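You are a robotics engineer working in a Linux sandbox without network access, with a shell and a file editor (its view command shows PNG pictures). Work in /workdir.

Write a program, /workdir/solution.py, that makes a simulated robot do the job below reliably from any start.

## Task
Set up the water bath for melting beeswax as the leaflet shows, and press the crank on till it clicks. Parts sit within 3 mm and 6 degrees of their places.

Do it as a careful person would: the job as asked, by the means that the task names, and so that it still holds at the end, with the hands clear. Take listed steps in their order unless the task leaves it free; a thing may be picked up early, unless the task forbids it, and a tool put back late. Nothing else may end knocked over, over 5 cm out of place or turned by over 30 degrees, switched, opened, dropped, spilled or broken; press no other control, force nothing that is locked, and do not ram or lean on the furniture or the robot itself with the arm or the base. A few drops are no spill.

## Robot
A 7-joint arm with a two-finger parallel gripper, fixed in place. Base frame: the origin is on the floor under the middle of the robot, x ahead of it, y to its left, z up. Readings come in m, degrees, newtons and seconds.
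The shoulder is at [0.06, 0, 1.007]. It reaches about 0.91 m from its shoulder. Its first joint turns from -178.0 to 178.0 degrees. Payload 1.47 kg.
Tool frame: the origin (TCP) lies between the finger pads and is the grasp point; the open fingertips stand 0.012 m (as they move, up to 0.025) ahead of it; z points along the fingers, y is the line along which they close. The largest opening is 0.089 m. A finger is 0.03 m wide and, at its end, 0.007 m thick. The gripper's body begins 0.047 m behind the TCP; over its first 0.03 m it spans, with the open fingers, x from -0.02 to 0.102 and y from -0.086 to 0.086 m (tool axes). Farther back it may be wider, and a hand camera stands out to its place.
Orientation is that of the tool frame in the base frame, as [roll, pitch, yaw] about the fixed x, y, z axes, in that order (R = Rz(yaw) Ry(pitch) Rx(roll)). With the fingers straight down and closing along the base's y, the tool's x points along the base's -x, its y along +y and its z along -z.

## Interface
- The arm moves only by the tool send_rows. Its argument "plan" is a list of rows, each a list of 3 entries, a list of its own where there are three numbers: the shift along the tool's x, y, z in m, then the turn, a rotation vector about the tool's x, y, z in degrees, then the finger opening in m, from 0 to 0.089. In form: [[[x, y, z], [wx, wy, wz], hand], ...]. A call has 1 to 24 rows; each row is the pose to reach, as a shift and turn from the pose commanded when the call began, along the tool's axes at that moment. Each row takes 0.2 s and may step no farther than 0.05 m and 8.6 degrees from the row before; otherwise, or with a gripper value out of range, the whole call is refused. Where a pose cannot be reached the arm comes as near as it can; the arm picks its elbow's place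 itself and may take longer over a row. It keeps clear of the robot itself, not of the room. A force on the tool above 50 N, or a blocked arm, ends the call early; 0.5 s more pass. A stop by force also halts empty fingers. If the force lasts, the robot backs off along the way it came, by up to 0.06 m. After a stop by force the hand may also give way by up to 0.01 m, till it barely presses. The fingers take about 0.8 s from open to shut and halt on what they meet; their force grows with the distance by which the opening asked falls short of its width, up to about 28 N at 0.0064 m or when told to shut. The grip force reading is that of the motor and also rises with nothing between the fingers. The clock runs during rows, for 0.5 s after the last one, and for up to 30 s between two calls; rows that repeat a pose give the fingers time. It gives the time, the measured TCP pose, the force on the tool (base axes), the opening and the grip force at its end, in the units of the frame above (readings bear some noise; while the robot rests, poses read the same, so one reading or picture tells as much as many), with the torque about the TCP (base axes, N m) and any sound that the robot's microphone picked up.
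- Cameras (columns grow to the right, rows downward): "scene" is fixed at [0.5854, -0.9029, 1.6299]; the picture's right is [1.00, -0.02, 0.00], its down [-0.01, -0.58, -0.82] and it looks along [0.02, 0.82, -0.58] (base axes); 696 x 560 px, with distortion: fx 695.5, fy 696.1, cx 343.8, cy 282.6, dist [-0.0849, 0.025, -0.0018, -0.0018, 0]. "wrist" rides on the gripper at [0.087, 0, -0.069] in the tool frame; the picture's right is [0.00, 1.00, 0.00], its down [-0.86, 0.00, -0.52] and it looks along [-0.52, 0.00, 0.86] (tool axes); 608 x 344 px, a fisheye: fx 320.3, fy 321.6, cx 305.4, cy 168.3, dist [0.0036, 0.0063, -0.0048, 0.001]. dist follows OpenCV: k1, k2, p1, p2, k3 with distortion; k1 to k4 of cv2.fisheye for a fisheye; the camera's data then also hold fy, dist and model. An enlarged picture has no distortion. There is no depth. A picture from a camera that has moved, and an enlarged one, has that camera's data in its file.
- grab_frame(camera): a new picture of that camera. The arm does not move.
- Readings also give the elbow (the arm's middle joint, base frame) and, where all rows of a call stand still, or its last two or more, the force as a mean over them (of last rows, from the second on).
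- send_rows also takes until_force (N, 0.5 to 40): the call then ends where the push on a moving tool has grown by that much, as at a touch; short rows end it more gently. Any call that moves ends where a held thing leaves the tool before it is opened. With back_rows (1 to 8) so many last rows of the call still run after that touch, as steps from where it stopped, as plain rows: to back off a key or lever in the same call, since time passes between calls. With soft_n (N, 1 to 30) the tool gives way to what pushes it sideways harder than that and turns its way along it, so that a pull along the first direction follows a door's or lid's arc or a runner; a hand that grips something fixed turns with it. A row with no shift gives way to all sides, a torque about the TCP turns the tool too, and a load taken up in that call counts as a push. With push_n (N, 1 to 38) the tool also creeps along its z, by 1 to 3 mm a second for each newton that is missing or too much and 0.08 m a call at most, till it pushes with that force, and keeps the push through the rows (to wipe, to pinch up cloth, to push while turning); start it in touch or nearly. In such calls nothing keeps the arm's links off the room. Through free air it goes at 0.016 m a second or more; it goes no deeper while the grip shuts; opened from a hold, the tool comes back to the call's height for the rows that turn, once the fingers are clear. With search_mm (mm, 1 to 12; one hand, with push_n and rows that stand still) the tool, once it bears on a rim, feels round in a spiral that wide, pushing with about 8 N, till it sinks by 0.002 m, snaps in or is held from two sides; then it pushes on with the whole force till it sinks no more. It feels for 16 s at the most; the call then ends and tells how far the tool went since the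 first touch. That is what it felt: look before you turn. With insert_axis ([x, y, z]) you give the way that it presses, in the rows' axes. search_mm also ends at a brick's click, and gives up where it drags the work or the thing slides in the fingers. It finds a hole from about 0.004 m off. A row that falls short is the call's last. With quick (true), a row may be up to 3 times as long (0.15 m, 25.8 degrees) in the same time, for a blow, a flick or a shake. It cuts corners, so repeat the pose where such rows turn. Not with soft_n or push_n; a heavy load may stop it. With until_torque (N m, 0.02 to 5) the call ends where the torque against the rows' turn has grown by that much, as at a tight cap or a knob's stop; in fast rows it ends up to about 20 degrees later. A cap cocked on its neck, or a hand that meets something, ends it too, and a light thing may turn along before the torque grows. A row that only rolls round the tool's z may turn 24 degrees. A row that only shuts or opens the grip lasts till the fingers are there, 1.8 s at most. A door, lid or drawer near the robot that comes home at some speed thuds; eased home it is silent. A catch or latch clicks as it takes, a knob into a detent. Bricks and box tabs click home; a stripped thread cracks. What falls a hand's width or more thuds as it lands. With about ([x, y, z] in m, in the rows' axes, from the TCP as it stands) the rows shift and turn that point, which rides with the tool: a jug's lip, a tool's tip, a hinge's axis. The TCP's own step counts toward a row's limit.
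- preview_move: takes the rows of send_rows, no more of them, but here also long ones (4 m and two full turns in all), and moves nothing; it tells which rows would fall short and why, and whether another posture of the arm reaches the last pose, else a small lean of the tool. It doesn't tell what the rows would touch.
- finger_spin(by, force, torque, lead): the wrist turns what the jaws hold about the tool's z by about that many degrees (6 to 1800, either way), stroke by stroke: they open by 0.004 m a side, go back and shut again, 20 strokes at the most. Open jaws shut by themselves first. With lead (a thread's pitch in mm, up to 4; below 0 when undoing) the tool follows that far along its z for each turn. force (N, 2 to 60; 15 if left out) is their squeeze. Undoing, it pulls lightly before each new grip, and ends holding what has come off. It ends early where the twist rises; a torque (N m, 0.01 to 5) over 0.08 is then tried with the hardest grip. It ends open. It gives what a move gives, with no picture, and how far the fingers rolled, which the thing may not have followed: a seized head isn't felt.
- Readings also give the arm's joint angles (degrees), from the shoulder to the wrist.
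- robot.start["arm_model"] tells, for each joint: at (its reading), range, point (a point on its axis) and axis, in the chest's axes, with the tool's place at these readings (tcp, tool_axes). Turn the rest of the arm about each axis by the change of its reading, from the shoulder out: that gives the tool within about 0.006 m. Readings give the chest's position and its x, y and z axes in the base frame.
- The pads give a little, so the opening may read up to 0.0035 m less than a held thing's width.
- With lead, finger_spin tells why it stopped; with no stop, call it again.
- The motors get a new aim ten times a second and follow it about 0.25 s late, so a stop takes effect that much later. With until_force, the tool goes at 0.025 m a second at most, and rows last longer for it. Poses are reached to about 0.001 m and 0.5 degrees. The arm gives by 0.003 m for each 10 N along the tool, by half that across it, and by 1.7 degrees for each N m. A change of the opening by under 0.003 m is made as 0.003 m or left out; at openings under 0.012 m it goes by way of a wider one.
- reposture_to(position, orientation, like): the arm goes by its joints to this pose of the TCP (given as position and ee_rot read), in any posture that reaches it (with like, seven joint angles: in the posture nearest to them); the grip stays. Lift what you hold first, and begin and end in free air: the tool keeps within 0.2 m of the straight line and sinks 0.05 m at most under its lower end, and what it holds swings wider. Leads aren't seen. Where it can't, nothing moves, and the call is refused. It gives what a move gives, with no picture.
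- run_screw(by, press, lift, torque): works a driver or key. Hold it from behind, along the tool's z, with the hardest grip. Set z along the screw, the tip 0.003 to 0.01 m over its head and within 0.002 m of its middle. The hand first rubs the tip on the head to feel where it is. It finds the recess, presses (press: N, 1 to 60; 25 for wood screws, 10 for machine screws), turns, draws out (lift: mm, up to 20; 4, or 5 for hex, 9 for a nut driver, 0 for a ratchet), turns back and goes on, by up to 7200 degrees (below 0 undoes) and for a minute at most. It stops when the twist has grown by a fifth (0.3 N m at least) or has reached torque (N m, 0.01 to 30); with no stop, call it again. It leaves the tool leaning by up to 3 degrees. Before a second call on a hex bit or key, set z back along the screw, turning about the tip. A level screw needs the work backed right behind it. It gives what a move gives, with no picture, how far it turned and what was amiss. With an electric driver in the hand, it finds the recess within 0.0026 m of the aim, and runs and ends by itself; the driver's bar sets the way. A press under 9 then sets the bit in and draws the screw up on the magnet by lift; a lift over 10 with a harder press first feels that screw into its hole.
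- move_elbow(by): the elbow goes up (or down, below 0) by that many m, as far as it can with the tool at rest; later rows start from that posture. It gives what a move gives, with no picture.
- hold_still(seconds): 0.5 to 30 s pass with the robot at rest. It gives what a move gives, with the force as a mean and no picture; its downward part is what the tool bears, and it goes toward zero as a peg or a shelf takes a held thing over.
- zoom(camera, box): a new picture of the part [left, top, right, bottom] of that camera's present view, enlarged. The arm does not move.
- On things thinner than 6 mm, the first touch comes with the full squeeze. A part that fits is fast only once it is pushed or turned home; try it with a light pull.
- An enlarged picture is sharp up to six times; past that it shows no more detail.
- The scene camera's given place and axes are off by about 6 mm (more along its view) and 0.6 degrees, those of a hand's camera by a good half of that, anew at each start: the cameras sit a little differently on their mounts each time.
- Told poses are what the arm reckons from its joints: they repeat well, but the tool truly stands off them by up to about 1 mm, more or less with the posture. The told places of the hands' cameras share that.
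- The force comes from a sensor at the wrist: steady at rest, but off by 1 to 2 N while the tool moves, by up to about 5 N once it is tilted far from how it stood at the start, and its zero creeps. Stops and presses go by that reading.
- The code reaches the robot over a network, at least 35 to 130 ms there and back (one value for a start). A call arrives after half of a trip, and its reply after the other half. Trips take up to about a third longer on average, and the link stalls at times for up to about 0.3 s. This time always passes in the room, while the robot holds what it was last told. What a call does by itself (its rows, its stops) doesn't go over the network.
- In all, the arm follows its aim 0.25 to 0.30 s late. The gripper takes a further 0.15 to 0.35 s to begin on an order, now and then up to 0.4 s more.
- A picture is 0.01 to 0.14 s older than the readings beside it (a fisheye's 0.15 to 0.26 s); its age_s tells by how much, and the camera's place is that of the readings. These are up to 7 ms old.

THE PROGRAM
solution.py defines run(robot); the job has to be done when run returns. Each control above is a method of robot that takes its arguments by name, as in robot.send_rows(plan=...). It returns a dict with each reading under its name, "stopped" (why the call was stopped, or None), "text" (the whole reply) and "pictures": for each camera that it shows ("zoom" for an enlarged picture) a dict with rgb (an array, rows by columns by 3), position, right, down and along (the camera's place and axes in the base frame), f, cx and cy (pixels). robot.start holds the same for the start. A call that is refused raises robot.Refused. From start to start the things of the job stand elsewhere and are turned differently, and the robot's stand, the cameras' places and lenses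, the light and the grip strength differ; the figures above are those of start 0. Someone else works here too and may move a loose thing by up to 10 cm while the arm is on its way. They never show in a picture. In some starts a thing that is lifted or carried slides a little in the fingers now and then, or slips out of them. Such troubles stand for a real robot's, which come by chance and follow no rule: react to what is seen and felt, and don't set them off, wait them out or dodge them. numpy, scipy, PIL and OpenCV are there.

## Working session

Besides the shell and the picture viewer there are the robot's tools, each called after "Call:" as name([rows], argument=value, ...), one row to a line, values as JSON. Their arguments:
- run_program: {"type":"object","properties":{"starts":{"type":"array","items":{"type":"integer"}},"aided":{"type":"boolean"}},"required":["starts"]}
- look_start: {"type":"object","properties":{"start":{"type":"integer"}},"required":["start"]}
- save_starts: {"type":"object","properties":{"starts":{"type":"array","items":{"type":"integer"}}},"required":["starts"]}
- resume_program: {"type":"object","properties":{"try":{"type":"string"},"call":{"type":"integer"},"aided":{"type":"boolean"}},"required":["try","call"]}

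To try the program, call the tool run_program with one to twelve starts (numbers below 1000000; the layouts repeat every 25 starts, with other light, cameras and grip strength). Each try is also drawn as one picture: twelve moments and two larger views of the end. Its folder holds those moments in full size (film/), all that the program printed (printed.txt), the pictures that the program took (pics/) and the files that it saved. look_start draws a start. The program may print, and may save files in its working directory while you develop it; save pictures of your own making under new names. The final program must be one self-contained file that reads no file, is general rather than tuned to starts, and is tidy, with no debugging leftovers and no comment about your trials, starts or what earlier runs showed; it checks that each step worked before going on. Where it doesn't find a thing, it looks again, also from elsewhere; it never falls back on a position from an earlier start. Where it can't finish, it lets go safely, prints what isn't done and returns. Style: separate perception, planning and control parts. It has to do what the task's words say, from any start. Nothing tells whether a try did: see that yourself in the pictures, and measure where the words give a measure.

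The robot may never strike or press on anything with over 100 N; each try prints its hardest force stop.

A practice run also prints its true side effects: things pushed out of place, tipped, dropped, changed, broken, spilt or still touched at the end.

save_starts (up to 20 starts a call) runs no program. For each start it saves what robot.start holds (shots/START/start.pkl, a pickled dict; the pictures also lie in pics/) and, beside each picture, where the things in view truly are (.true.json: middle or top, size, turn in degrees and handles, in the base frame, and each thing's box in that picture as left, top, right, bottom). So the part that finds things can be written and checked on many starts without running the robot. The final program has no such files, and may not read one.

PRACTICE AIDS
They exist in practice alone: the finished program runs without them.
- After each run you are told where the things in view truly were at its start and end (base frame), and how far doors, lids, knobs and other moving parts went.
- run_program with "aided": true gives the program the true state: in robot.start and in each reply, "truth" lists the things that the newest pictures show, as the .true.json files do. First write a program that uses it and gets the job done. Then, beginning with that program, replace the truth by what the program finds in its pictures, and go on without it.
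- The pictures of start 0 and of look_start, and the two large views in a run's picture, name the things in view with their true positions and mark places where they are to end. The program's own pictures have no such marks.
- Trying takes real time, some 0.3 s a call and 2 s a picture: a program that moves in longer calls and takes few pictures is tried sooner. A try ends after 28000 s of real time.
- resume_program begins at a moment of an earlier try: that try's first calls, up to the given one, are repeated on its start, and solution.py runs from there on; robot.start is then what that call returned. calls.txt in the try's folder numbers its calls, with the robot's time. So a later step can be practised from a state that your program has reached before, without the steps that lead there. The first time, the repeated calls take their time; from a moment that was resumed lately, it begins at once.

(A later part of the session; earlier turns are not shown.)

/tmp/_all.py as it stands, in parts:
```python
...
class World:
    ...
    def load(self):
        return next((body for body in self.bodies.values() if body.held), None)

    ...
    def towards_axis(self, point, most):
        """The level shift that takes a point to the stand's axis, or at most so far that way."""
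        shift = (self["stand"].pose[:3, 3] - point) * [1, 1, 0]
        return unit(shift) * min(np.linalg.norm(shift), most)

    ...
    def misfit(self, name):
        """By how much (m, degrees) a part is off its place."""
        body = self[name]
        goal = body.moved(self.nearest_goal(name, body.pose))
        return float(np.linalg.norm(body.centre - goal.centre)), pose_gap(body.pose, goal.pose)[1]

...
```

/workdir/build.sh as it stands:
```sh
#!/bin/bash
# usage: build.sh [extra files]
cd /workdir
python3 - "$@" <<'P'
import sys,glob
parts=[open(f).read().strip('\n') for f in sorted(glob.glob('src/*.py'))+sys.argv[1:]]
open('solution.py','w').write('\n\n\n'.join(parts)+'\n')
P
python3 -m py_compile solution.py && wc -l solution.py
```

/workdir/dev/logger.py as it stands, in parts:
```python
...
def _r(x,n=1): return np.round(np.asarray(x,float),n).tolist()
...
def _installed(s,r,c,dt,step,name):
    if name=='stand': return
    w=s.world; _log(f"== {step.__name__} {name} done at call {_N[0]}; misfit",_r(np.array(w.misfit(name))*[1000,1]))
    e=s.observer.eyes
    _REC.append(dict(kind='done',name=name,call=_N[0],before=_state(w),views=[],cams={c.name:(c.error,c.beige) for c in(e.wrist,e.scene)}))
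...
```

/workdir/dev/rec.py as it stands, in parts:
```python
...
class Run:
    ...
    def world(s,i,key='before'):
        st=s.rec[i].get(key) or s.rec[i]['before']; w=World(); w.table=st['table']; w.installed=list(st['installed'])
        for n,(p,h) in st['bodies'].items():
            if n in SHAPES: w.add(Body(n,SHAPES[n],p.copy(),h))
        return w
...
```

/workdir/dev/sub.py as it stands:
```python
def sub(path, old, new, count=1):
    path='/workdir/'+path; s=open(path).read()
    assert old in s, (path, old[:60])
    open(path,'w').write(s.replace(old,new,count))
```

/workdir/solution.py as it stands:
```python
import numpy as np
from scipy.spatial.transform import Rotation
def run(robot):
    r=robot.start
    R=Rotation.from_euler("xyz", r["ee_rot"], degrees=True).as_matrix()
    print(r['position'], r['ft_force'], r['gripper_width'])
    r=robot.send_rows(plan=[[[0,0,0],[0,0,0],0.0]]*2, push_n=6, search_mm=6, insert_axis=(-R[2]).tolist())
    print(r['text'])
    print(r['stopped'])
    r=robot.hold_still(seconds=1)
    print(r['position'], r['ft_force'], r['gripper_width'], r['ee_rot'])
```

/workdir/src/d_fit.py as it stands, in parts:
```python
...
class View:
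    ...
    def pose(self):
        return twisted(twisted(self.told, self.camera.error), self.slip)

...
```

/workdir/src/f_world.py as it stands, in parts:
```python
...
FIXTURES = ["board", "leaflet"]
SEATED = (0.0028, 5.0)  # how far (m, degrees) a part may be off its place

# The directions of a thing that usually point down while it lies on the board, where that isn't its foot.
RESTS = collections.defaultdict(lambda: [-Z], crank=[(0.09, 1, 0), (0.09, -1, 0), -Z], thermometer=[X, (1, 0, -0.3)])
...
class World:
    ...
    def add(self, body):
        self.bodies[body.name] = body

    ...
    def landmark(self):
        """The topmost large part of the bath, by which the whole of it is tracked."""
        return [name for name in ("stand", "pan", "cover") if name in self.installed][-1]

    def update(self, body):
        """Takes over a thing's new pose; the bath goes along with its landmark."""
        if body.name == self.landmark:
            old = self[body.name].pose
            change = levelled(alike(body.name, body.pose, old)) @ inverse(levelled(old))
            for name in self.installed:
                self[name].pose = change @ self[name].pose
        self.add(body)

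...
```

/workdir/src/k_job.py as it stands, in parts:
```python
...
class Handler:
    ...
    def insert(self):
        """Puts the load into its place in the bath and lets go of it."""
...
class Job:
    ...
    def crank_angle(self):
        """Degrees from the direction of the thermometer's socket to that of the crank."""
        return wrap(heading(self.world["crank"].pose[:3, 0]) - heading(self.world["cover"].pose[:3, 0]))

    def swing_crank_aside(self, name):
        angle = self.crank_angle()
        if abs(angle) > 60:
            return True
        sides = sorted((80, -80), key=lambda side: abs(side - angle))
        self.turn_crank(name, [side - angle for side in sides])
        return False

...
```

```bash
cd /workdir && python3 - <<'E'
exec(open('dev/sub.py').read())
sub('src/k_job.py','''        angle = self.crank_angle()
        if abs(angle) < 3:
            return True
''','''        angle, to_axis = self.crank_angle(), self.world.towards_axis(self.world[name].pose[:3, 3], np.inf)
        if abs(angle) < 3 and np.linalg.norm(to_axis) < 0.002:
            return True
''')
sub('dev/logger.py',"""_r(np.array(w.misfit(name))*[1000,1]))
""","""_r(np.array(w.misfit(name))*[1000,1]),'off axis',_r((w[name].pose-w['stand'].pose)[:2,3]*1000))
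""")
E
python3 - <<'E'
import pickle,glob,numpy as np,sys
sys.path.insert(0,'/tmp')
for d in sorted(glob.glob('/workdir/runs/014_start*')):
    try:
        rec=pickle.load(open(d+'/rec.pkl','rb'))['rec']
    except Exception as e: print(d,e); continue
    r=[x for x in rec if x['kind']=='done'][-1]; b=r['before']['bodies']
    print(d[-11:],r['name'],np.round((b['crank'][0]-b['stand'][0])[:2,3]*1000,1))
E
./build.sh dev/logger.py
```

```text
014_start11 crank [-0.6  0.8]
014_start12 crank [3.4 1. ]
014_start28 crank [-0.3 -0.2]
014_start31 crank [0.5 0.8]
014_start35 crank [-2.5 -1.3]
/014_start5 crank [1.4 0.7]
014_start52 crank [1.  1.1]
/014_start7 lid [-122.9  -26.4]
2573 solution.py
```

```bash
cd /workdir && dev/lg 014_start12 'plan crank' 230 | tail -42; cat dev/t15.py
```

```text
[86] plan crank direct=True lean 31/45 w58 cost 2.9 grip [16.7,14.5,23.5]
[87] track crank True d[-0.1,-0.1,-0.0] r[-0.0,-0.7,0.9] agree [0.84,0.77] vs truth [0.7,-0.0,0.4] tilt 76.1/76
[88] track crank(held) True d[1.1,1.0,-0.4] r[0.3,-1.3,-1.2] agree [0.81,0.73] vs truth [-0.3,0.1,-0.0] tilt 77.5/78
[89] track crank(held) True d[0.1,-0.3,-0.3] r[0.9,-0.8,0.2] agree [0.85,0.23] vs truth [-0.2,0.5,0.9] tilt 1.1/1
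[90] track cover True d[0.4,-0.1,-0.3] r[-0.0,-0.1,-0.1] agree [0.69,0.62] vs truth [1.1,0.7,-0.4] tilt 0.3/0
[91] match crank d[-0.0,0.0,0.2] r[-0.0,0.6,0.2] [0.86,0.28] stand d[-0.4,-0.1,0.0] r[0.0,0.0,-0.0] [0.0,0.5] cover d[-0.1,0.0,0.1] r[-0.0,0.0,0.1] [0.74,0.67] paddle d[-0.0,-0.0,0.0] r[-0.1,0.0,0.1] [0.0,0.78]
lowered to 2.0
[92] track crank True d[0.9,-2.0,-0.7] r[-0.4,0.4,-0.3] agree [0.9,0.3] vs truth [0.4,0.1,-0.6] tilt 0.1/0
== install crank done at call 355; misfit [2.1,0.3]
== press_crank crank done at call 355; misfit [2.1,0.3]
== swing_crank_aside crank done at call 355; misfit [2.1,0.3]
[96] plan thermometer direct=False lean 21/15 w4 cost 4.0 grip [-18.6,0.0,21.4]
[97] track thermometer True d[0.3,0.2,0.3] r[0.1,-0.0,-0.5] agree [0.68,0.76] vs truth [0.9,-0.2,-0.3] tilt 90.0/90
[98] track thermometer(held) True d[-0.4,0.8,0.6] r[0.1,0.7,-0.3] agree [0.83,0.41] vs truth [0.6,0.1,0.2] tilt 89.4/89
[99] track thermometer(held) True d[-0.1,-0.1,0.2] r[-0.0,0.0,0.1] agree [0.79,0.33] vs truth [-0.6,0.5,0.1] tilt 90.0/90
lowered to -0.7
[100] track thermometer True d[-1.4,-0.8,0.5] r[-0.2,-0.1,-0.4] agree [0.85,0.63] vs truth [0.4,-0.3,-0.3] tilt 90.1/90
[101] plan thermometer direct=True lean 45/45 w35 cost 2.5 grip [16.9,-0.0,70.8]
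[102] track thermometer True d[0.1,-0.3,0.1] r[0.0,0.0,-0.0] agree [0.87,0.73] vs truth [0.6,-0.6,-0.2] tilt 90.1/90
[103] track thermometer(held) True d[-0.5,-0.5,0.1] r[-0.1,-0.1,0.1] agree [0.89,0.75] vs truth [0.6,-0.1,0.2] tilt 90.1/90
[104] track thermometer(held) True d[0.4,0.4,0.0] r[-0.5,0.9,0.5] agree [0.85,0.0] vs truth [0.3,-0.9,-0.4] tilt 1.0/0
[105] track cover True d[0.2,0.1,-0.0] r[0.2,-0.1,-0.1] agree [0.61,0.63] vs truth [1.2,0.8,-0.3] tilt 0.2/0
[106] match thermometer d[-0.1,-0.1,0.4] r[0.1,-0.1,-0.1] [0.85,0.0] stand d[-0.2,0.4,0.1] r[0.0,-0.0,0.2] [0.56,0.63] cover d[-0.3,-0.2,0.1] r[-0.0,-0.0,0.1] [0.69,0.7] paddle d[0.0,0.2,0.0] r[0.3,0.6,0.1] [0.26,0.35]
lowered to 0.5
[107] track thermometer True d[-0.6,1.6,0.1] r[0.4,0.0,-0.0] agree [0.87,0.48] vs truth [-0.6,1.3,0.1] tilt 0.2/0
== install thermometer done at call 414; misfit [1.8,0.2]
[109] plan 90.30712102625444 direct=turn 90 lean 8/7 w22 cost 0.4 grip [2.0,-0.0,24.8]
[110] track crank True d[-0.4,-0.3,0.3] r[0.2,0.1,0.0] agree [0.85,0.36] vs truth [0.3,-0.2,-0.2] tilt 0.1/0
[111] track crank True d[3.4,1.0,-1.2] r[-0.8,-0.2,0.2] agree [0.48,0.82] vs truth [1.6,0.9,-1.4] tilt 0.7/0
== point_crank crank done at call 428; misfit [3.0,0.7]
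[113] track cover True d[0.1,-0.3,0.0] r[-0.0,0.1,-0.0] agree [0.85,0.63,0.72,0.64] vs truth [1.0,0.2,-0.2] tilt 0.2/0
[114] track lid True d[1.2,0.5,-0.8] r[-0.6,-3.0,0.0] agree [0.36,0.87,0.39,0.86] vs truth [1.8,0.8,-0.3] tilt 0.7/0
[115] track crank True d[-0.0,0.2,0.3] r[0.6,0.6,-0.0] agree [0.49,0.84,0.51,0.84] vs truth [1.8,0.6,-1.0] tilt 0.4/0
[116] track thermometer True d[0.5,-0.0,-0.1] r[-0.1,1.2,0.0] agree [0.33,0.85,0.55,0.82] vs truth [0.6,1.1,0.0] tilt 1.2/0
inspect [] {'tealight': [2.1,2.3],'pan': [1.4,1.2],'cover': [0.3,0.5],'beaker': [1.0,0.3],'paddle': [2.0,1.2],'lid': [2.0,0.7],'crank': [3.1,0.5],'thermometer': [1.6,1.2]}
TRUE offsets {'tealight': [0.0,0.0,-13.0],'pan': [-1.0,0.0,46.0],'cover': [-2.0,-1.0,83.0],'beaker': [-1.0,-1.0,69.0],'paddle': [0.0,0.0,87.0],'lid': [-1.0,-1.0,113.0],'crank': [-14.0,-12.0,146.0],'thermometer': [-45.0,-37.0,78.0]
real 1349 cpu 163 calls 436
exec(open('/workdir/dev/rec.py').read().split("if __name__")[0])
import re
for d in sys.argv[1:]:
    R=Run(d); print(d); last={}; 
    for l in open(R.d+'/log.txt'):
        m=re.match(r'\[(\d+)\] track (\w+) True .* vs truth \[(.*?)\]',l)
        if m:
            w=R.world(int(m[1]),'after'); n=m[2]; diff=np.array(eval(m[3])); last[n]=w[n].pose[:3,3]*1000-diff
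        if l.startswith('== ') and ('install' in l or 'point' in l):
            n=l.split()[2]; 
            print('  ',n[:6],'est',((w[n].pose-w['stand'].pose)[:2,3]*1000).round(1),'true',(last[n]-last['stand'])[:2].round(1),'| est cover',((w['cover'].pose-w['stand'].pose)[:2,3]*1000).round(1) if 'cover' in w.installed else '','true',(last['cover']-last['stand'])[:2].round(1) if 'cover' in w.installed else '')
```

```bash
cd /workdir && python3 dev/t15.py 014_start12 014_start35 014_start5 2>&1 | cut -c1-150; python3 - <<'E'
exec(open('/workdir/dev/rec.py').read().split("if __name__")[0])
import re
for d in ['014_start12','014_start5','014_start52','014_start11']:
    rec=pickle.load(open('/workdir/runs/'+d+'/rec.pkl','rb'))['rec']
    print(d,[np.round(r['before']['bodies']['stand'][0][:2,3]*1000,1).tolist() for r in rec if r['kind']=='done'])
E
```

```text
014_start12
   tealig est [ 0.1 -0.7] true [-0.1 -0.1] | est cover  true 
   pan est [ 0.8 -1.2] true [-0.7 -0.6] | est cover  true 
   cover est [-0.2 -0.8] true [-2.  -1.2] | est cover  true 
   beaker est [-0.4  0. ] true [-0.8 -0.1] | est cover [-0.5 -0.6] true [-2.  -1.1]
   paddle est [-0.1 -0. ] true [-3.5 -0.2] | est cover [ 0.7 -0.5] true [-2.  -1.1]
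   lid est [0.6 0.5] true [-2.4 -0. ] | est cover [0.4 0.6] true [-2. -1.]
   crank est [ 1.  -0.9] true [-1.1 -2.1] | est cover [0.7 0.7] true [-2.  -1.1]
   thermo est [-43.9 -35. ] true [-45.  -36.9] | est cover [0.7 0.1] true [-2.  -1.1]
   crank est [3.4 1. ] true [ 0.1 -0.4] | est cover [0.7 0.1] true [-2.  -1.1]
014_start35
   tealig est [0.7 0.3] true [0.  0.1] | est cover  true 
   pan est [-0.2  0.6] true [-0.7 -0.9] | est cover  true 
   cover est [0.  0.4] true [-2.  -2.1] | est cover  true 
   beaker est [-1.   0.2] true [-3.1 -2.1] | est cover [0.  0.8] true [-1.9 -2.1]
   paddle est [1.1 1.2] true [-0.4 -1.5] | est cover [0.6 1.8] true [-1.9 -2. ]
   lid est [0.3 1.1] true [-4. -3.] | est cover [0.6 1.5] true [-1.9 -2.1]
   crank est [0. 1.] true [-3.7 -3.7] | est cover [0.8 0.9] true [-1.9 -2.1]
   thermo est [-45.4 -33.1] true [-48.1 -35. ] | est cover [0.7 0.4] true [-1.9 -2. ]
   crank est [-2.5 -1.3] true [-4.7 -3.1] | est cover [0.7 0.4] true [-1.9 -2. ]
014_start5
   tealig est [0.  0.1] true [0.9 0.1] | est cover  true 
   pan est [0.2 0.2] true [-0.   0.2] | est cover  true 
   cover est [0.2 0. ] true [-0. -0.] | est cover  true 
   beaker est [0.1 0.2] true [0.9 0.1] | est cover [-0.2 -0.5] true [-0.1 -0.1]
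   paddle est [0.3 0.9] true [0.9 1. ] | est cover [-0.  -0.2] true [-0.1 -0.1]
   lid est [0.1 0.1] true [0.9 0. ] | est cover [-0.4 -0.5] true [-0.1 -0.1]
   crank est [ 0.8 -0.2] true [1.1 0.6] | est cover [ 0.  -0.4] true [-0.  -0.1]
   thermo est [-54.5 -16.8] true [-56.4 -17. ] | est cover [ 0.3 -1.4] true [-1.1 -2.1]
   crank est [1.4 0.7] true [-0.6  1.2] | est cover [ 0.3 -1.4] true [-1.1 -2.1]
014_start12 [[671.8, 288.8], [671.6, 288.5], [671.7, 288.0], [671.5, 287.6], [669.8, 287.7], [670.3, 287.1], [670.2, 287.0], [670.2, 287.0], [670.2, 287.0], [670.2, 287.5], [670.2, 287.5]]
014_start5 [[502.1, -321.7], [502.2, -321.1], [502.0, -321.8], [502.6, -321.4], [502.4, -321.5], [502.6, -321.4], [502.4, -320.9], [502.4, -320.9], [502.4, -320.9], [500.4, -321.3], [500.4, -321.3]]
014_start52 [[668.5, -353.0], [668.5, -352.4], [668.5, -352.9], [668.7, -352.4], [668.6, -352.3], [668.7, -352.7], [668.7, -352.6], [668.7, -352.6], [668.7, -352.6], [668.7, -352.2], [668.7, -352.2]]
014_start11 [[372.6, 535.2], [372.7, 535.3], [372.7, 535.0], [373.4, 535.2], [372.5, 534.7], [372.0, 535.4], [373.0, 535.0], [373.0, 535.0], [373.0, 535.0], [372.7, 535.2], [372.7, 535.2]]
```

```bash
cd /workdir && python3 - <<'E'
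exec(open('dev/sub.py').read())
sub('src/k_job.py','np.linalg.norm(to_axis) < 0.002:','np.linalg.norm(to_axis) < 0.0025:')
sub('src/f_world.py','''        """Takes over a thing's new pose; the bath goes along with its landmark."""
''','''        """Takes over a thing's new pose; the bath goes along with its landmark, the stand only beyond the parts' play."""
''')
sub('src/f_world.py','''            for name in self.installed:
                self[name].pose = change @ self[name].pose
        self.add(body)''','''            in_play = np.linalg.norm(self.towards_axis(body.pose[:3, 3], np.inf)) < PLAY
            for name in self.installed[1:] if in_play else self.installed:
                self[name].pose = change @ self[name].pose
        self.add(body)''')
sub('src/f_world.py','''SEATED = (0.0028, 5.0)  # how far (m, degrees) a part may be off its place
''','''SEATED = (0.0028, 5.0)  # how far (m, degrees) a part may be off its place
PLAY = 0.004            # how far pan and cover can shift on the stand
''')
E
./build.sh dev/logger.py
```

```text
2575 solution.py
```

Call:
run_program(starts=[7,35,12,30,3,6], aided=true)

```text
start 7: the program ran to its end; ended at 435 s after 323 calls; force stops 0; side effects: none; picture: runs/017_start7/film.png
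truly, at the start (base frame, m): warmer stand middle [0.543, -0.334, 0.778], turned 88.0 degrees; unlit tea light middle [0.36, -0.217, 0.758], turned 138.0 degrees; oblong water pan middle [0.528, -0.071, 0.778], turned -3.0 degrees; red pan cover middle [0.499, -0.585, 0.766], turned -179.0 degrees; melting beaker middle [0.346, 0.018, 0.793], turned 89.0 degrees; stirring paddle middle [0.36, -0.1, 0.806], turned 97.0 degrees; beaker lid middle [0.316, -0.307, 0.758], turned 11.0 degrees; dial thermometer middle [0.34, -0.579, 0.772], turned 175.0 degrees; stirring crank middle [0.421, -0.384, 0.76], turned -50.0 degrees; thermometer holder middle [0.356, -0.57, 0.778], turned -90.0 degrees; beige prep board middle [0.461, -0.31, 0.745], turned -90.0 degrees
truly, at the end (base frame, m): warmer stand middle [0.543, -0.334, 0.778], turned 88.0 degrees; oblong water pan middle [0.543, -0.334, 0.824], turned -92.0 degrees; red pan cover middle [0.543, -0.335, 0.861], turned 88.0 degrees; melting beaker middle [0.543, -0.334, 0.847], turned 39.0 degrees; stirring paddle middle [0.543, -0.335, 0.865], turned 178.0 degrees; beaker lid middle [0.542, -0.335, 0.891], turned 33.0 degrees; dial thermometer middle [0.545, -0.278, 0.856], turned -10.0 degrees; stirring crank middle [0.543, -0.316, 0.924], turned 88.0 degrees; beige prep board middle [0.461, -0.31, 0.745], turned -90.0 degrees; water bath leaflet middle [0.751, -0.31, 0.873], turned -90.0 degrees; thermometer holder middle [0.356, -0.57, 0.778], turned -90.0 degrees

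start 35: the program ran to its end; ended at 441 s after 314 calls; force stops 0; side effects: none; picture: runs/017_start35/film.png
truly, at the start (base frame, m): warmer stand middle [0.682, 0.262, 0.778], turned -144.0 degrees; unlit tea light middle [0.528, 0.188, 0.758], turned -45.0 degrees; oblong water pan middle [0.566, 0.414, 0.778], turned 39.0 degrees; red pan cover middle [0.848, 0.121, 0.766], turned 99.0 degrees; melting beaker middle [0.386, 0.41, 0.793], turned 94.0 degrees; stirring paddle middle [0.482, 0.233, 0.806], turned -7.0 degrees; beaker lid middle [0.574, 0.05, 0.755], turned 120.0 degrees; dial thermometer middle [0.808, -0.107, 0.768], turned -69.0 degrees; stirring crank middle [0.672, 0.096, 0.76], turned 73.0 degrees; beige prep board middle [0.651, 0.213, 0.745], turned -45.0 degrees
truly, at the end (base frame, m): warmer stand middle [0.682, 0.262, 0.778], turned -144.0 degrees; oblong water pan middle [0.682, 0.262, 0.824], turned 36.0 degrees; red pan cover middle [0.68, 0.262, 0.861], turned -144.0 degrees; melting beaker middle [0.681, 0.262, 0.847], turned 63.0 degrees; stirring paddle middle [0.681, 0.263, 0.865], turned -144.0 degrees; beaker lid middle [0.681, 0.262, 0.891], turned -71.0 degrees; dial thermometer middle [0.635, 0.228, 0.856], turned 139.0 degrees; stirring crank middle [0.666, 0.252, 0.924], turned -144.0 degrees; beige prep board middle [0.651, 0.213, 0.745], turned -45.0 degrees; water bath leaflet middle [0.856, 0.418, 0.873], turned -45.0 degrees; thermometer holder middle [0.761, -0.045, 0.778], turned -45.0 degrees

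start 12: the program ran to its end; ended at 522 s after 375 calls; force stops 0; side effects: none; picture: runs/017_start12/film.png
truly, at the start (base frame, m): warmer stand middle [0.672, 0.288, 0.778], turned -140.0 degrees; unlit tea light middle [0.528, 0.188, 0.758], turned -45.0 degrees; oblong water pan middle [0.579, 0.394, 0.778], turned -144.0 degrees; red pan cover middle [0.824, 0.103, 0.766], turned 45.0 degrees; melting beaker middle [0.374, 0.368, 0.793], turned 172.0 degrees; stirring paddle middle [0.495, 0.252, 0.806], turned -157.0 degrees; beaker lid middle [0.692, 0.108, 0.758], turned -34.0 degrees; dial thermometer middle [0.845, 0.002, 0.768], turned 145.0 degrees; stirring crank middle [0.641, 0.012, 0.761], turned -177.0 degrees; beige prep board middle [0.651, 0.213, 0.745], turned -45.0 degrees
truly, at the end (base frame, m): warmer stand middle [0.672, 0.288, 0.778], turned -140.0 degrees; oblong water pan middle [0.673, 0.289, 0.824], turned -140.0 degrees; red pan cover middle [0.671, 0.289, 0.861], turned -140.0 degrees; melting beaker middle [0.671, 0.288, 0.847], turned 145.0 degrees; stirring paddle middle [0.672, 0.288, 0.865], turned -50.0 degrees; beaker lid middle [0.672, 0.288, 0.891], turned -11.0 degrees; dial thermometer middle [0.629, 0.251, 0.856], turned 164.0 degrees; stirring crank middle [0.658, 0.276, 0.924], turned -139.0 degrees; beige prep board middle [0.651, 0.213, 0.745], turned -45.0 degrees; water bath leaflet middle [0.856, 0.418, 0.873], turned -45.0 degrees; thermometer holder middle [0.761, -0.045, 0.778], turned -45.0 degrees

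start 30: the program ran to its end; ended at 429 s after 320 calls; force stops 0; side effects: none; picture: runs/017_start30/film.png
truly, at the start (base frame, m): warmer stand middle [0.502, -0.321, 0.778], turned -163.0 degrees; unlit tea light middle [0.356, -0.24, 0.758], turned -90.0 degrees; oblong water pan middle [0.558, -0.137, 0.778], turned 105.0 degrees; red pan cover middle [0.557, -0.5, 0.766], turned -85.0 degrees; melting beaker middle [0.322, -0.014, 0.793], turned -146.0 degrees; stirring paddle middle [0.395, -0.161, 0.806], turned -26.0 degrees; beaker lid middle [0.329, -0.34, 0.758], turned -169.0 degrees; dial thermometer middle [0.478, -0.598, 0.761], turned 144.0 degrees; stirring crank middle [0.337, -0.445, 0.76], turned 102.0 degrees; thermometer holder middle [0.356, -0.57, 0.778], turned -90.0 degrees; beige prep board middle [0.461, -0.31, 0.745], turned -90.0 degrees
truly, at the end (base frame, m): warmer stand middle [0.502, -0.321, 0.778], turned -163.0 degrees; oblong water pan middle [0.503, -0.321, 0.824], turned -163.0 degrees; red pan cover middle [0.502, -0.322, 0.861], turned -163.0 degrees; melting beaker middle [0.503, -0.322, 0.847], turned -175.0 degrees; stirring paddle middle [0.503, -0.321, 0.865], turned 17.0 degrees; beaker lid middle [0.503, -0.321, 0.891], turned -167.0 degrees; dial thermometer middle [0.448, -0.339, 0.856], turned -127.0 degrees; stirring crank middle [0.485, -0.326, 0.924], turned -163.0 degrees; beige prep board middle [0.461, -0.31, 0.745], turned -90.0 degrees; thermometer holder middle [0.356, -0.57, 0.778], turned -90.0 degrees; water bath leaflet middle [0.751, -0.31, 0.873], turned -90.0 degrees

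start 3: the program ran to its end; ended at 509 s after 360 calls; force stops 0; side effects: none; picture: runs/017_start3/film.png
truly, at the start (base frame, m): warmer stand middle [0.663, 0.062, 0.778], turned -139.0 degrees; unlit tea light middle [0.482, 0.128, 0.758], turned -27.0 degrees; oblong water pan middle [0.553, 0.266, 0.778], turned 40.0 degrees; red pan cover middle [0.848, -0.011, 0.766], turned -43.0 degrees; melting beaker middle [0.327, 0.282, 0.793], turned -38.0 degrees; stirring paddle middle [0.43, 0.174, 0.806], turned -56.0 degrees; beaker lid middle [0.523, -0.037, 0.756], turned -37.0 degrees; dial thermometer middle [0.681, -0.157, 0.768], turned -124.0 degrees; stirring crank middle [0.588, -0.092, 0.754], turned 94.0 degrees
truly, at the end (base frame, m): warmer stand middle [0.663, 0.061, 0.778], turned -139.0 degrees; oblong water pan middle [0.662, 0.061, 0.824], turned 41.0 degrees; red pan cover middle [0.662, 0.059, 0.861], turned -139.0 degrees; melting beaker middle [0.662, 0.06, 0.847], turned -73.0 degrees; stirring paddle middle [0.662, 0.061, 0.865], turned 43.0 degrees; beaker lid middle [0.662, 0.061, 0.891], turned -101.0 degrees; dial thermometer middle [0.619, 0.022, 0.856], turned 134.0 degrees; stirring crank middle [0.649, 0.049, 0.924], turned -139.0 degrees; beige prep board middle [0.616, 0.107, 0.745], turned -45.0 degrees; thermometer holder middle [0.725, -0.151, 0.778], turned -45.0 degrees

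start 6: the program ran to its end; ended at 506 s after 346 calls; force stops 0; side effects: none; picture: runs/017_start6/film.png
truly, at the start (base frame, m): warmer stand middle [0.721, 0.143, 0.778], turned -50.0 degrees; unlit tea light middle [0.536, 0.171, 0.758], turned 81.0 degrees; oblong water pan middle [0.584, 0.351, 0.778], turned 44.0 degrees; red pan cover middle [0.911, 0.036, 0.766], turned 145.0 degrees; melting beaker middle [0.491, 0.406, 0.793], turned 22.0 degrees; stirring paddle middle [0.704, 0.321, 0.806], turned 137.0 degrees; beaker lid middle [0.607, 0.046, 0.758], turned 18.0 degrees; dial thermometer middle [0.833, -0.102, 0.768], turned 10.0 degrees; stirring crank middle [0.698, 0.013, 0.765], turned -46.0 degrees
truly, at the end (base frame, m): warmer stand middle [0.721, 0.143, 0.778], turned -50.0 degrees; oblong water pan middle [0.721, 0.143, 0.824], turned -50.0 degrees; red pan cover middle [0.721, 0.143, 0.861], turned 130.0 degrees; melting beaker middle [0.721, 0.142, 0.847], turned -23.0 degrees; stirring paddle middle [0.722, 0.141, 0.865], turned 39.0 degrees; beaker lid middle [0.722, 0.142, 0.891], turned 33.0 degrees; dial thermometer middle [0.685, 0.186, 0.856], turned 14.0 degrees; stirring crank middle [0.71, 0.155, 0.924], turned 129.0 degrees; beige prep board middle [0.689, 0.175, 0.745], turned -46.0 degrees; thermometer holder middle [0.792, -0.086, 0.778], turned -46.0 degrees
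```

```bash
cd /workdir; dev/sm 017 | cut -c1-150; grep -h "^TRUE" runs/017_start*/log.txt | sed 's/\.0//g; s/, /,/g' | cut -c1-220;  grep -h "point_crank" runs/017_start*/log.txt; grep -n "lowered to" runs/017_start*/log.txt | awk '{print $1,$3}' | sed 's/runs\/017_//; s/\/log.txt:[0-9]*:lowered//' | awk '{a[$1]=a[$1]" "$2} END{for(k in a) print k, a[k]}'; cat runs/017_start*/printed.txt
```

```text
## 017_start12 real 1201 cpu 154 calls 375
[21] seems moved thermometer
[34] plan cover direct=False lean 15/15 w28 cost 3.4 grip [-57.0, 5.4, 41.6] 7.0s
[83] plan thermometer direct=False lean 21/15 w4 cost 4.0 grip [-18.6, 0.0, 21.4] 62.2s
## 017_start3 real 1157 cpu 156 calls 360
!! Trouble the arm stopped on its way (stopped in row 8: the held thing left the tool; the commanded pose is n
[64] plan crank direct=False lean 14/9 w58 cost 7.8 grip [18.3, 19.1, 13.5] 73.4s
## 017_start30 real 915 cpu 83 calls 320
## 017_start35 real 990 cpu 80 calls 314
## 017_start6 real 1184 cpu 158 calls 346
[18] seems moved thermometer
[72] plan thermometer direct=False lean 21/15 w35 cost 4.5 grip [-19.5, 0.0, 61.0] 76.6s
## 017_start7 real 984 cpu 83 calls 323
TRUE offsets {'tealight': [0,0,-13],'pan': [1,1,46],'cover': [-1,1,83],'beaker': [-1,0,69],'paddle': [0,0,87],'lid': [0,0,113],'crank': [-14,-12,146],'thermometer': [-43,-37,78]}
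TRUE offsets {'tealight': [0,1,-13],'pan': [-1,0,46],'cover': [-1,-2,83],'beaker': [-1,-1,69],'paddle': [-1,0,87],'lid': [-1,0,113],'crank': [-14,-12,146],'thermometer': [-44,-39,78]}
TRUE offsets {'tealight': [0,0,-13],'pan': [1,0,46],'cover': [0,-1,83],'beaker': [1,-1,69],'paddle': [1,0,87],'lid': [1,0,113],'crank': [-17,-5,146],'thermometer': [-54,-18,78]}
TRUE offsets {'tealight': [1,0,-13],'pan': [0,0,46],'cover': [-2,0,83],'beaker': [-1,0,69],'paddle': [-1,1,87],'lid': [-1,0,113],'crank': [-16,-10,146],'thermometer': [-47,-34,78]}
TRUE offsets {'tealight': [1,0,-13],'pan': [0,0,46],'cover': [0,0,83],'beaker': [0,-1,69],'paddle': [1,-2,87],'lid': [1,-1,113],'crank': [-11,12,146],'thermometer': [-36,43,78]}
TRUE offsets {'tealight': [0,0,-13],'pan': [0,0,46],'cover': [0,-1,83],'beaker': [0,0,69],'paddle': [0,-1,87],'lid': [-1,-1,113],'crank': [0,18,146],'thermometer': [2,56,78]}
== point_crank crank done at call 367; misfit [1.2, 0.2] off axis [0.3, -0.5]
== point_crank crank done at call 352; misfit [1.9, 0.2] off axis [0.1, -0.9]
== point_crank crank done at call 309; misfit [1.5, 0.2] off axis [0.7, -0.5]
== point_crank crank done at call 304; misfit [1.6, 0.3] off axis [-0.5, 1.1]
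== point_crank crank done at call 338; misfit [0.9, 0.7] off axis [1.0, -0.5]
== point_crank crank done at call 313; misfit [0.7, 0.2] off axis [-0.3, -0.2]
start35  0.7 0.5 0.8 0.0 0.2 0.5 1.0 -0.0
start3  1.3 0.8 -0.3 -0.2 0.1 0.3 1.9 1.3 0.3
start6  0.5 0.2 -0.1 0.0 0.1 0.6 1.2 -1.8 0.8
start7  0.4 -0.0 -0.1 -0.1 0.1 -0.1 1.3 -0.2
start30  0.8 0.3 0.3 -0.2 0.1 0.1 1.2 0.5
start12  1.1 0.3 0.1 0.6 -0.2 0.4 0.1 1.0 -0.9 0.0
```

View /workdir/runs/017_start6/film.png

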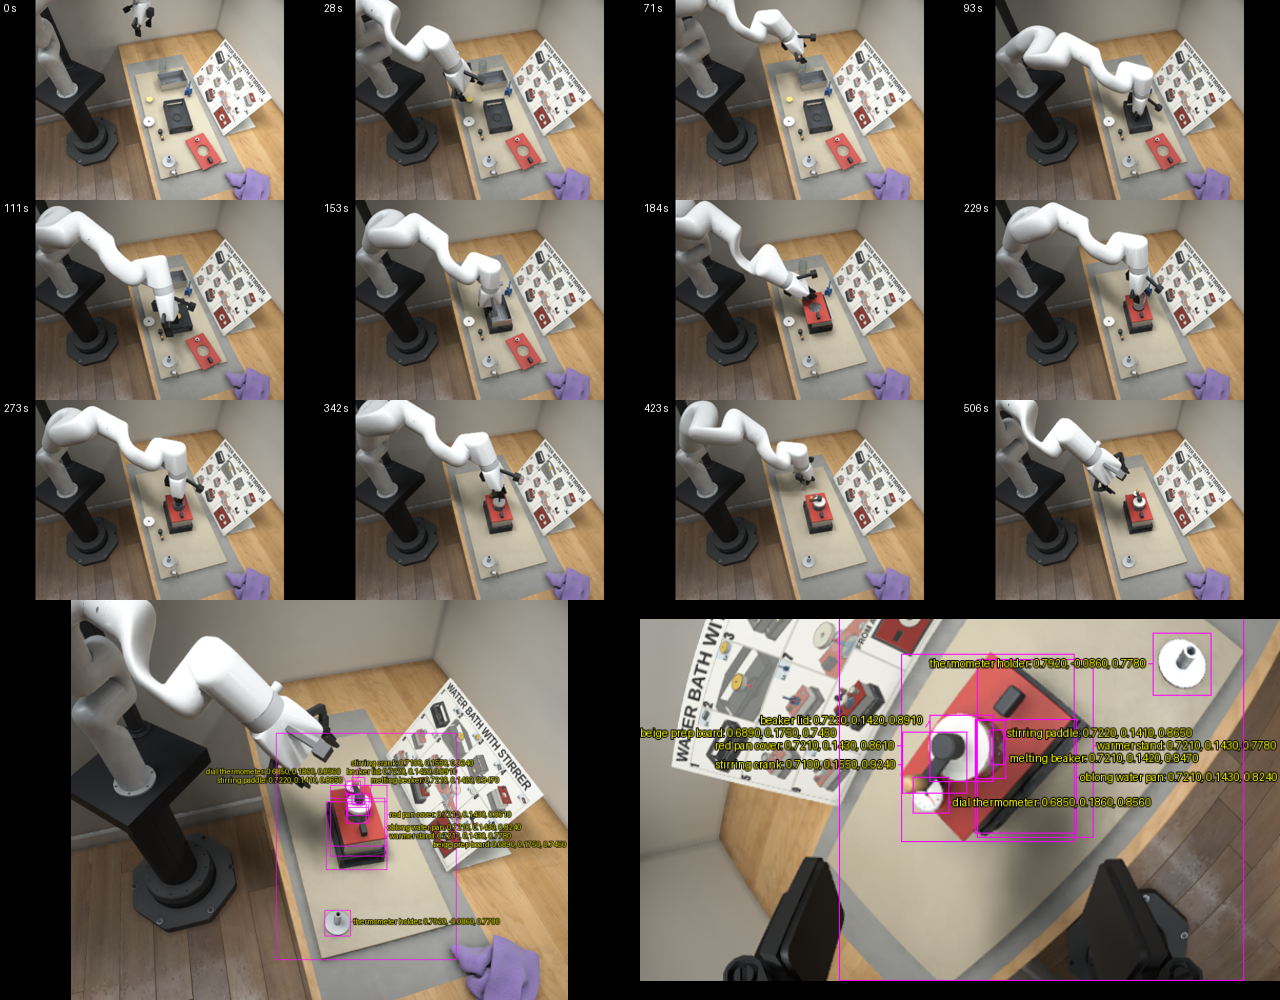

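```bash
cd /workdir && ls pics | head -40; ls runs | head -30; ls runs/001* runs/002* 2>/dev/null | head -30
```

```text
a.png
b.png
c.png
m0.png
m1.png
m2.png
002_start0
004_start0
005_start0
006_start0
007_start0
007_start9
008_start0
009_start1
009_start10
009_start11
009_start12
009_start2
009_start3
009_start4
009_start5
009_start6
009_start7
009_start8
009_start9
010_start3
010_start6
011_start0
011_start1
011_start2
011_start3
011_start5
011_start6
012_start0
012_start1
012_start2
runs/002_start0:
calls.txt
film
film.png
pics
printed.txt
solution.py
```

```bash
cd /workdir && ls runs/002_start0/pics | head -30; cat runs/002_start0/calls.txt | cut -c1-140 | head -30
```

```text
000_scene.json
000_scene.png
000_wrist.json
000_wrist.png
001_zoom.json
001_zoom.png
002_zoom.json
002_zoom.png
003_zoom.json
003_zoom.png
004_zoom.json
004_zoom.png
005_zoom.json
005_zoom.png
006_zoom.json
006_zoom.png
007_zoom.json
007_zoom.png
008_zoom.json
008_zoom.png
1 0.0 s zoom
2 0.3 s zoom
3 0.4 s zoom
4 0.5 s zoom
5 0.5 s zoom
6 0.6 s zoom
7 0.7 s zoom
8 0.7 s zoom
```

```bash
cd /workdir && python3 - <<'E'
import cv2,glob,numpy as np
fs=sorted(glob.glob('runs/004_start0/pics/*zoom.png')); print(len(fs))
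fs2=sorted(glob.glob('runs/002_start0/pics/*zoom.png'))
ims=[cv2.resize(cv2.imread(f),(240,190)) for f in fs2+fs[:22]]
while len(ims)%6: ims.append(np.zeros_like(ims[0]))
cv2.imwrite('pics/a.png',np.vstack([np.hstack(ims[i:i+6]) for i in range(0,len(ims),6)]))
print([f[-12:-9] for f in fs[:22]])
E
```

```text
6
['003', '004', '005', '006', '007', '014']
```

View /workdir/pics/a.png

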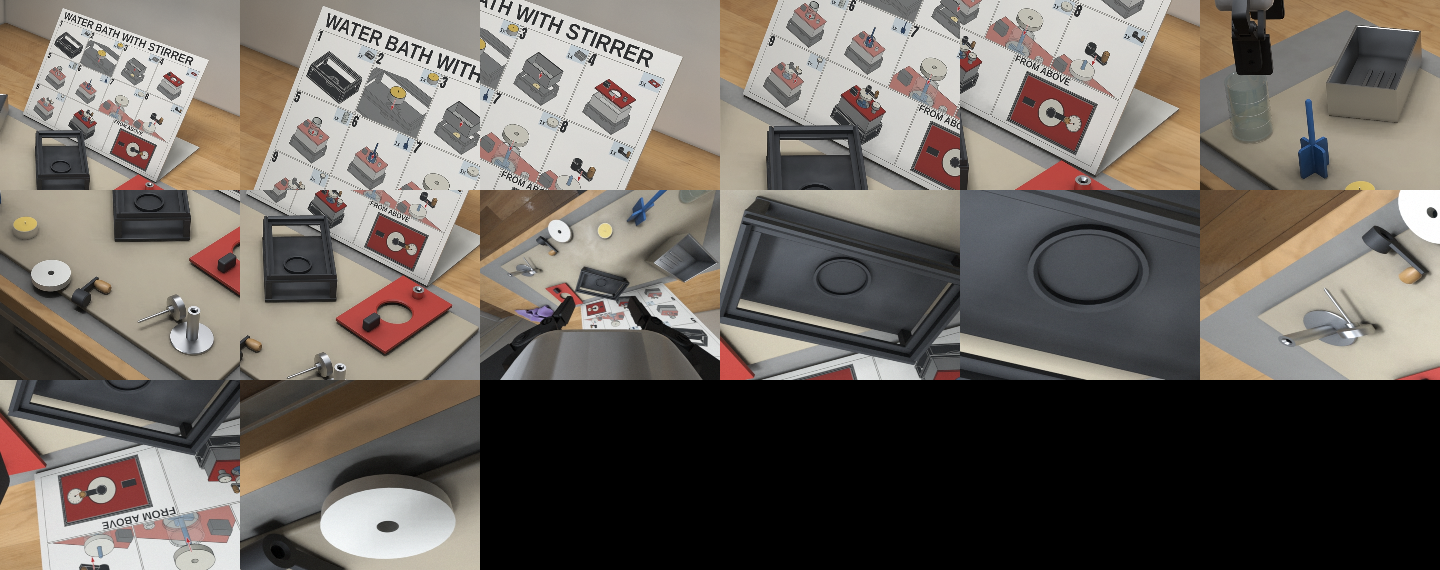

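```bash
cd /workdir && cat src/a_geometry.py | head -60; python3 -m pyflakes solution.py 2>&1 | head; awk 'length>120{c++} length>125{d++} END{print c,d}' src/*.py; python3 - <<'E'
import re,glob,ast
src='\n'.join(open(f).read() for f in sorted(glob.glob('/workdir/src/*.py')))
t=ast.parse(src)
names=set()
for n in ast.walk(t):
    if isinstance(n,(ast.FunctionDef,ast.ClassDef)): names.add(n.name)
for n in t.body:
    if isinstance(n,ast.Assign):
        for x in ast.walk(n.targets[0]):
            if isinstance(x,ast.Name): names.add(x.id)
    if isinstance(n,(ast.Import,ast.ImportFrom)):
        for a in n.names: names.add(a.asname or a.name)
for n in ast.walk(t):
    if isinstance(n,ast.Attribute) and isinstance(n.ctx,ast.Store): names.add(n.attr)
print([n for n in names if len(re.findall(r'\b'+re.escape(n)+r'\b',src))<2])
# unused params / locals
for n in ast.walk(t):
    if isinstance(n,ast.FunctionDef):
        loads={x.id for x in ast.walk(n) if isinstance(x,ast.Name) and isinstance(x.ctx,ast.Load)}
        st={x.id for x in ast.walk(n) if isinstance(x,ast.Name) and isinstance(x.ctx,ast.Store)}|{a.arg for a in n.args.args}
        u=st-loads-{'_','self'}
        if u: print(n.name,u)
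E
```

```text
"""Sets up the water bath of the leaflet.

In the leaflet's order: the stand stays where it is; then come the tea light, the
pan, the cover, the beaker, the paddle, the lid, the crank and the thermometer.

The file has five parts: geometry, the shapes of the things, perception, planning
and control. Lengths are in metres, except that shapes are drawn in millimetres.
"""
import collections
import contextlib
import copy
import functools
import itertools

import cv2
import numpy as np
from scipy.spatial import ConvexHull
from scipy.spatial.transform import Rotation, Slerp

# ======================================================================
# Geometry
# ======================================================================

MM = 0.001
X, Y, Z = np.eye(3)


def unit(v):
    v = np.asarray(v, float)
    return v / np.maximum(np.linalg.norm(v, axis=-1, keepdims=True), 1e-12)


def rotation(vector):
    return Rotation.from_rotvec(vector).as_matrix()


def rotation_vector(matrix):
    return Rotation.from_matrix(matrix).as_rotvec()


def about(axis, degrees):
    return rotation(np.radians(degrees) * np.asarray(axis, float))


def frame(turn=np.eye(3), origin=(0.0, 0.0, 0.0)):
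    pose = np.eye(4)
    pose[:3, :3], pose[:3, 3] = turn, origin
    return pose


def frames(turns, origins):
    """A stack of poses; either argument may be one for all."""
    poses = np.tile(np.eye(4), np.broadcast_shapes(np.shape(turns)[:-2], np.shape(origins)[:-1]) + (1, 1))
    poses[:, :3, :3], poses[:, :3, 3] = turns, origins
    return poses


def inverse(pose):
    return frame(pose[:3, :3].T, -pose[:3, :3].T @ pose[:3, 3])

python3.13: No module named pyflakes
22 4
['__getitem__']
```

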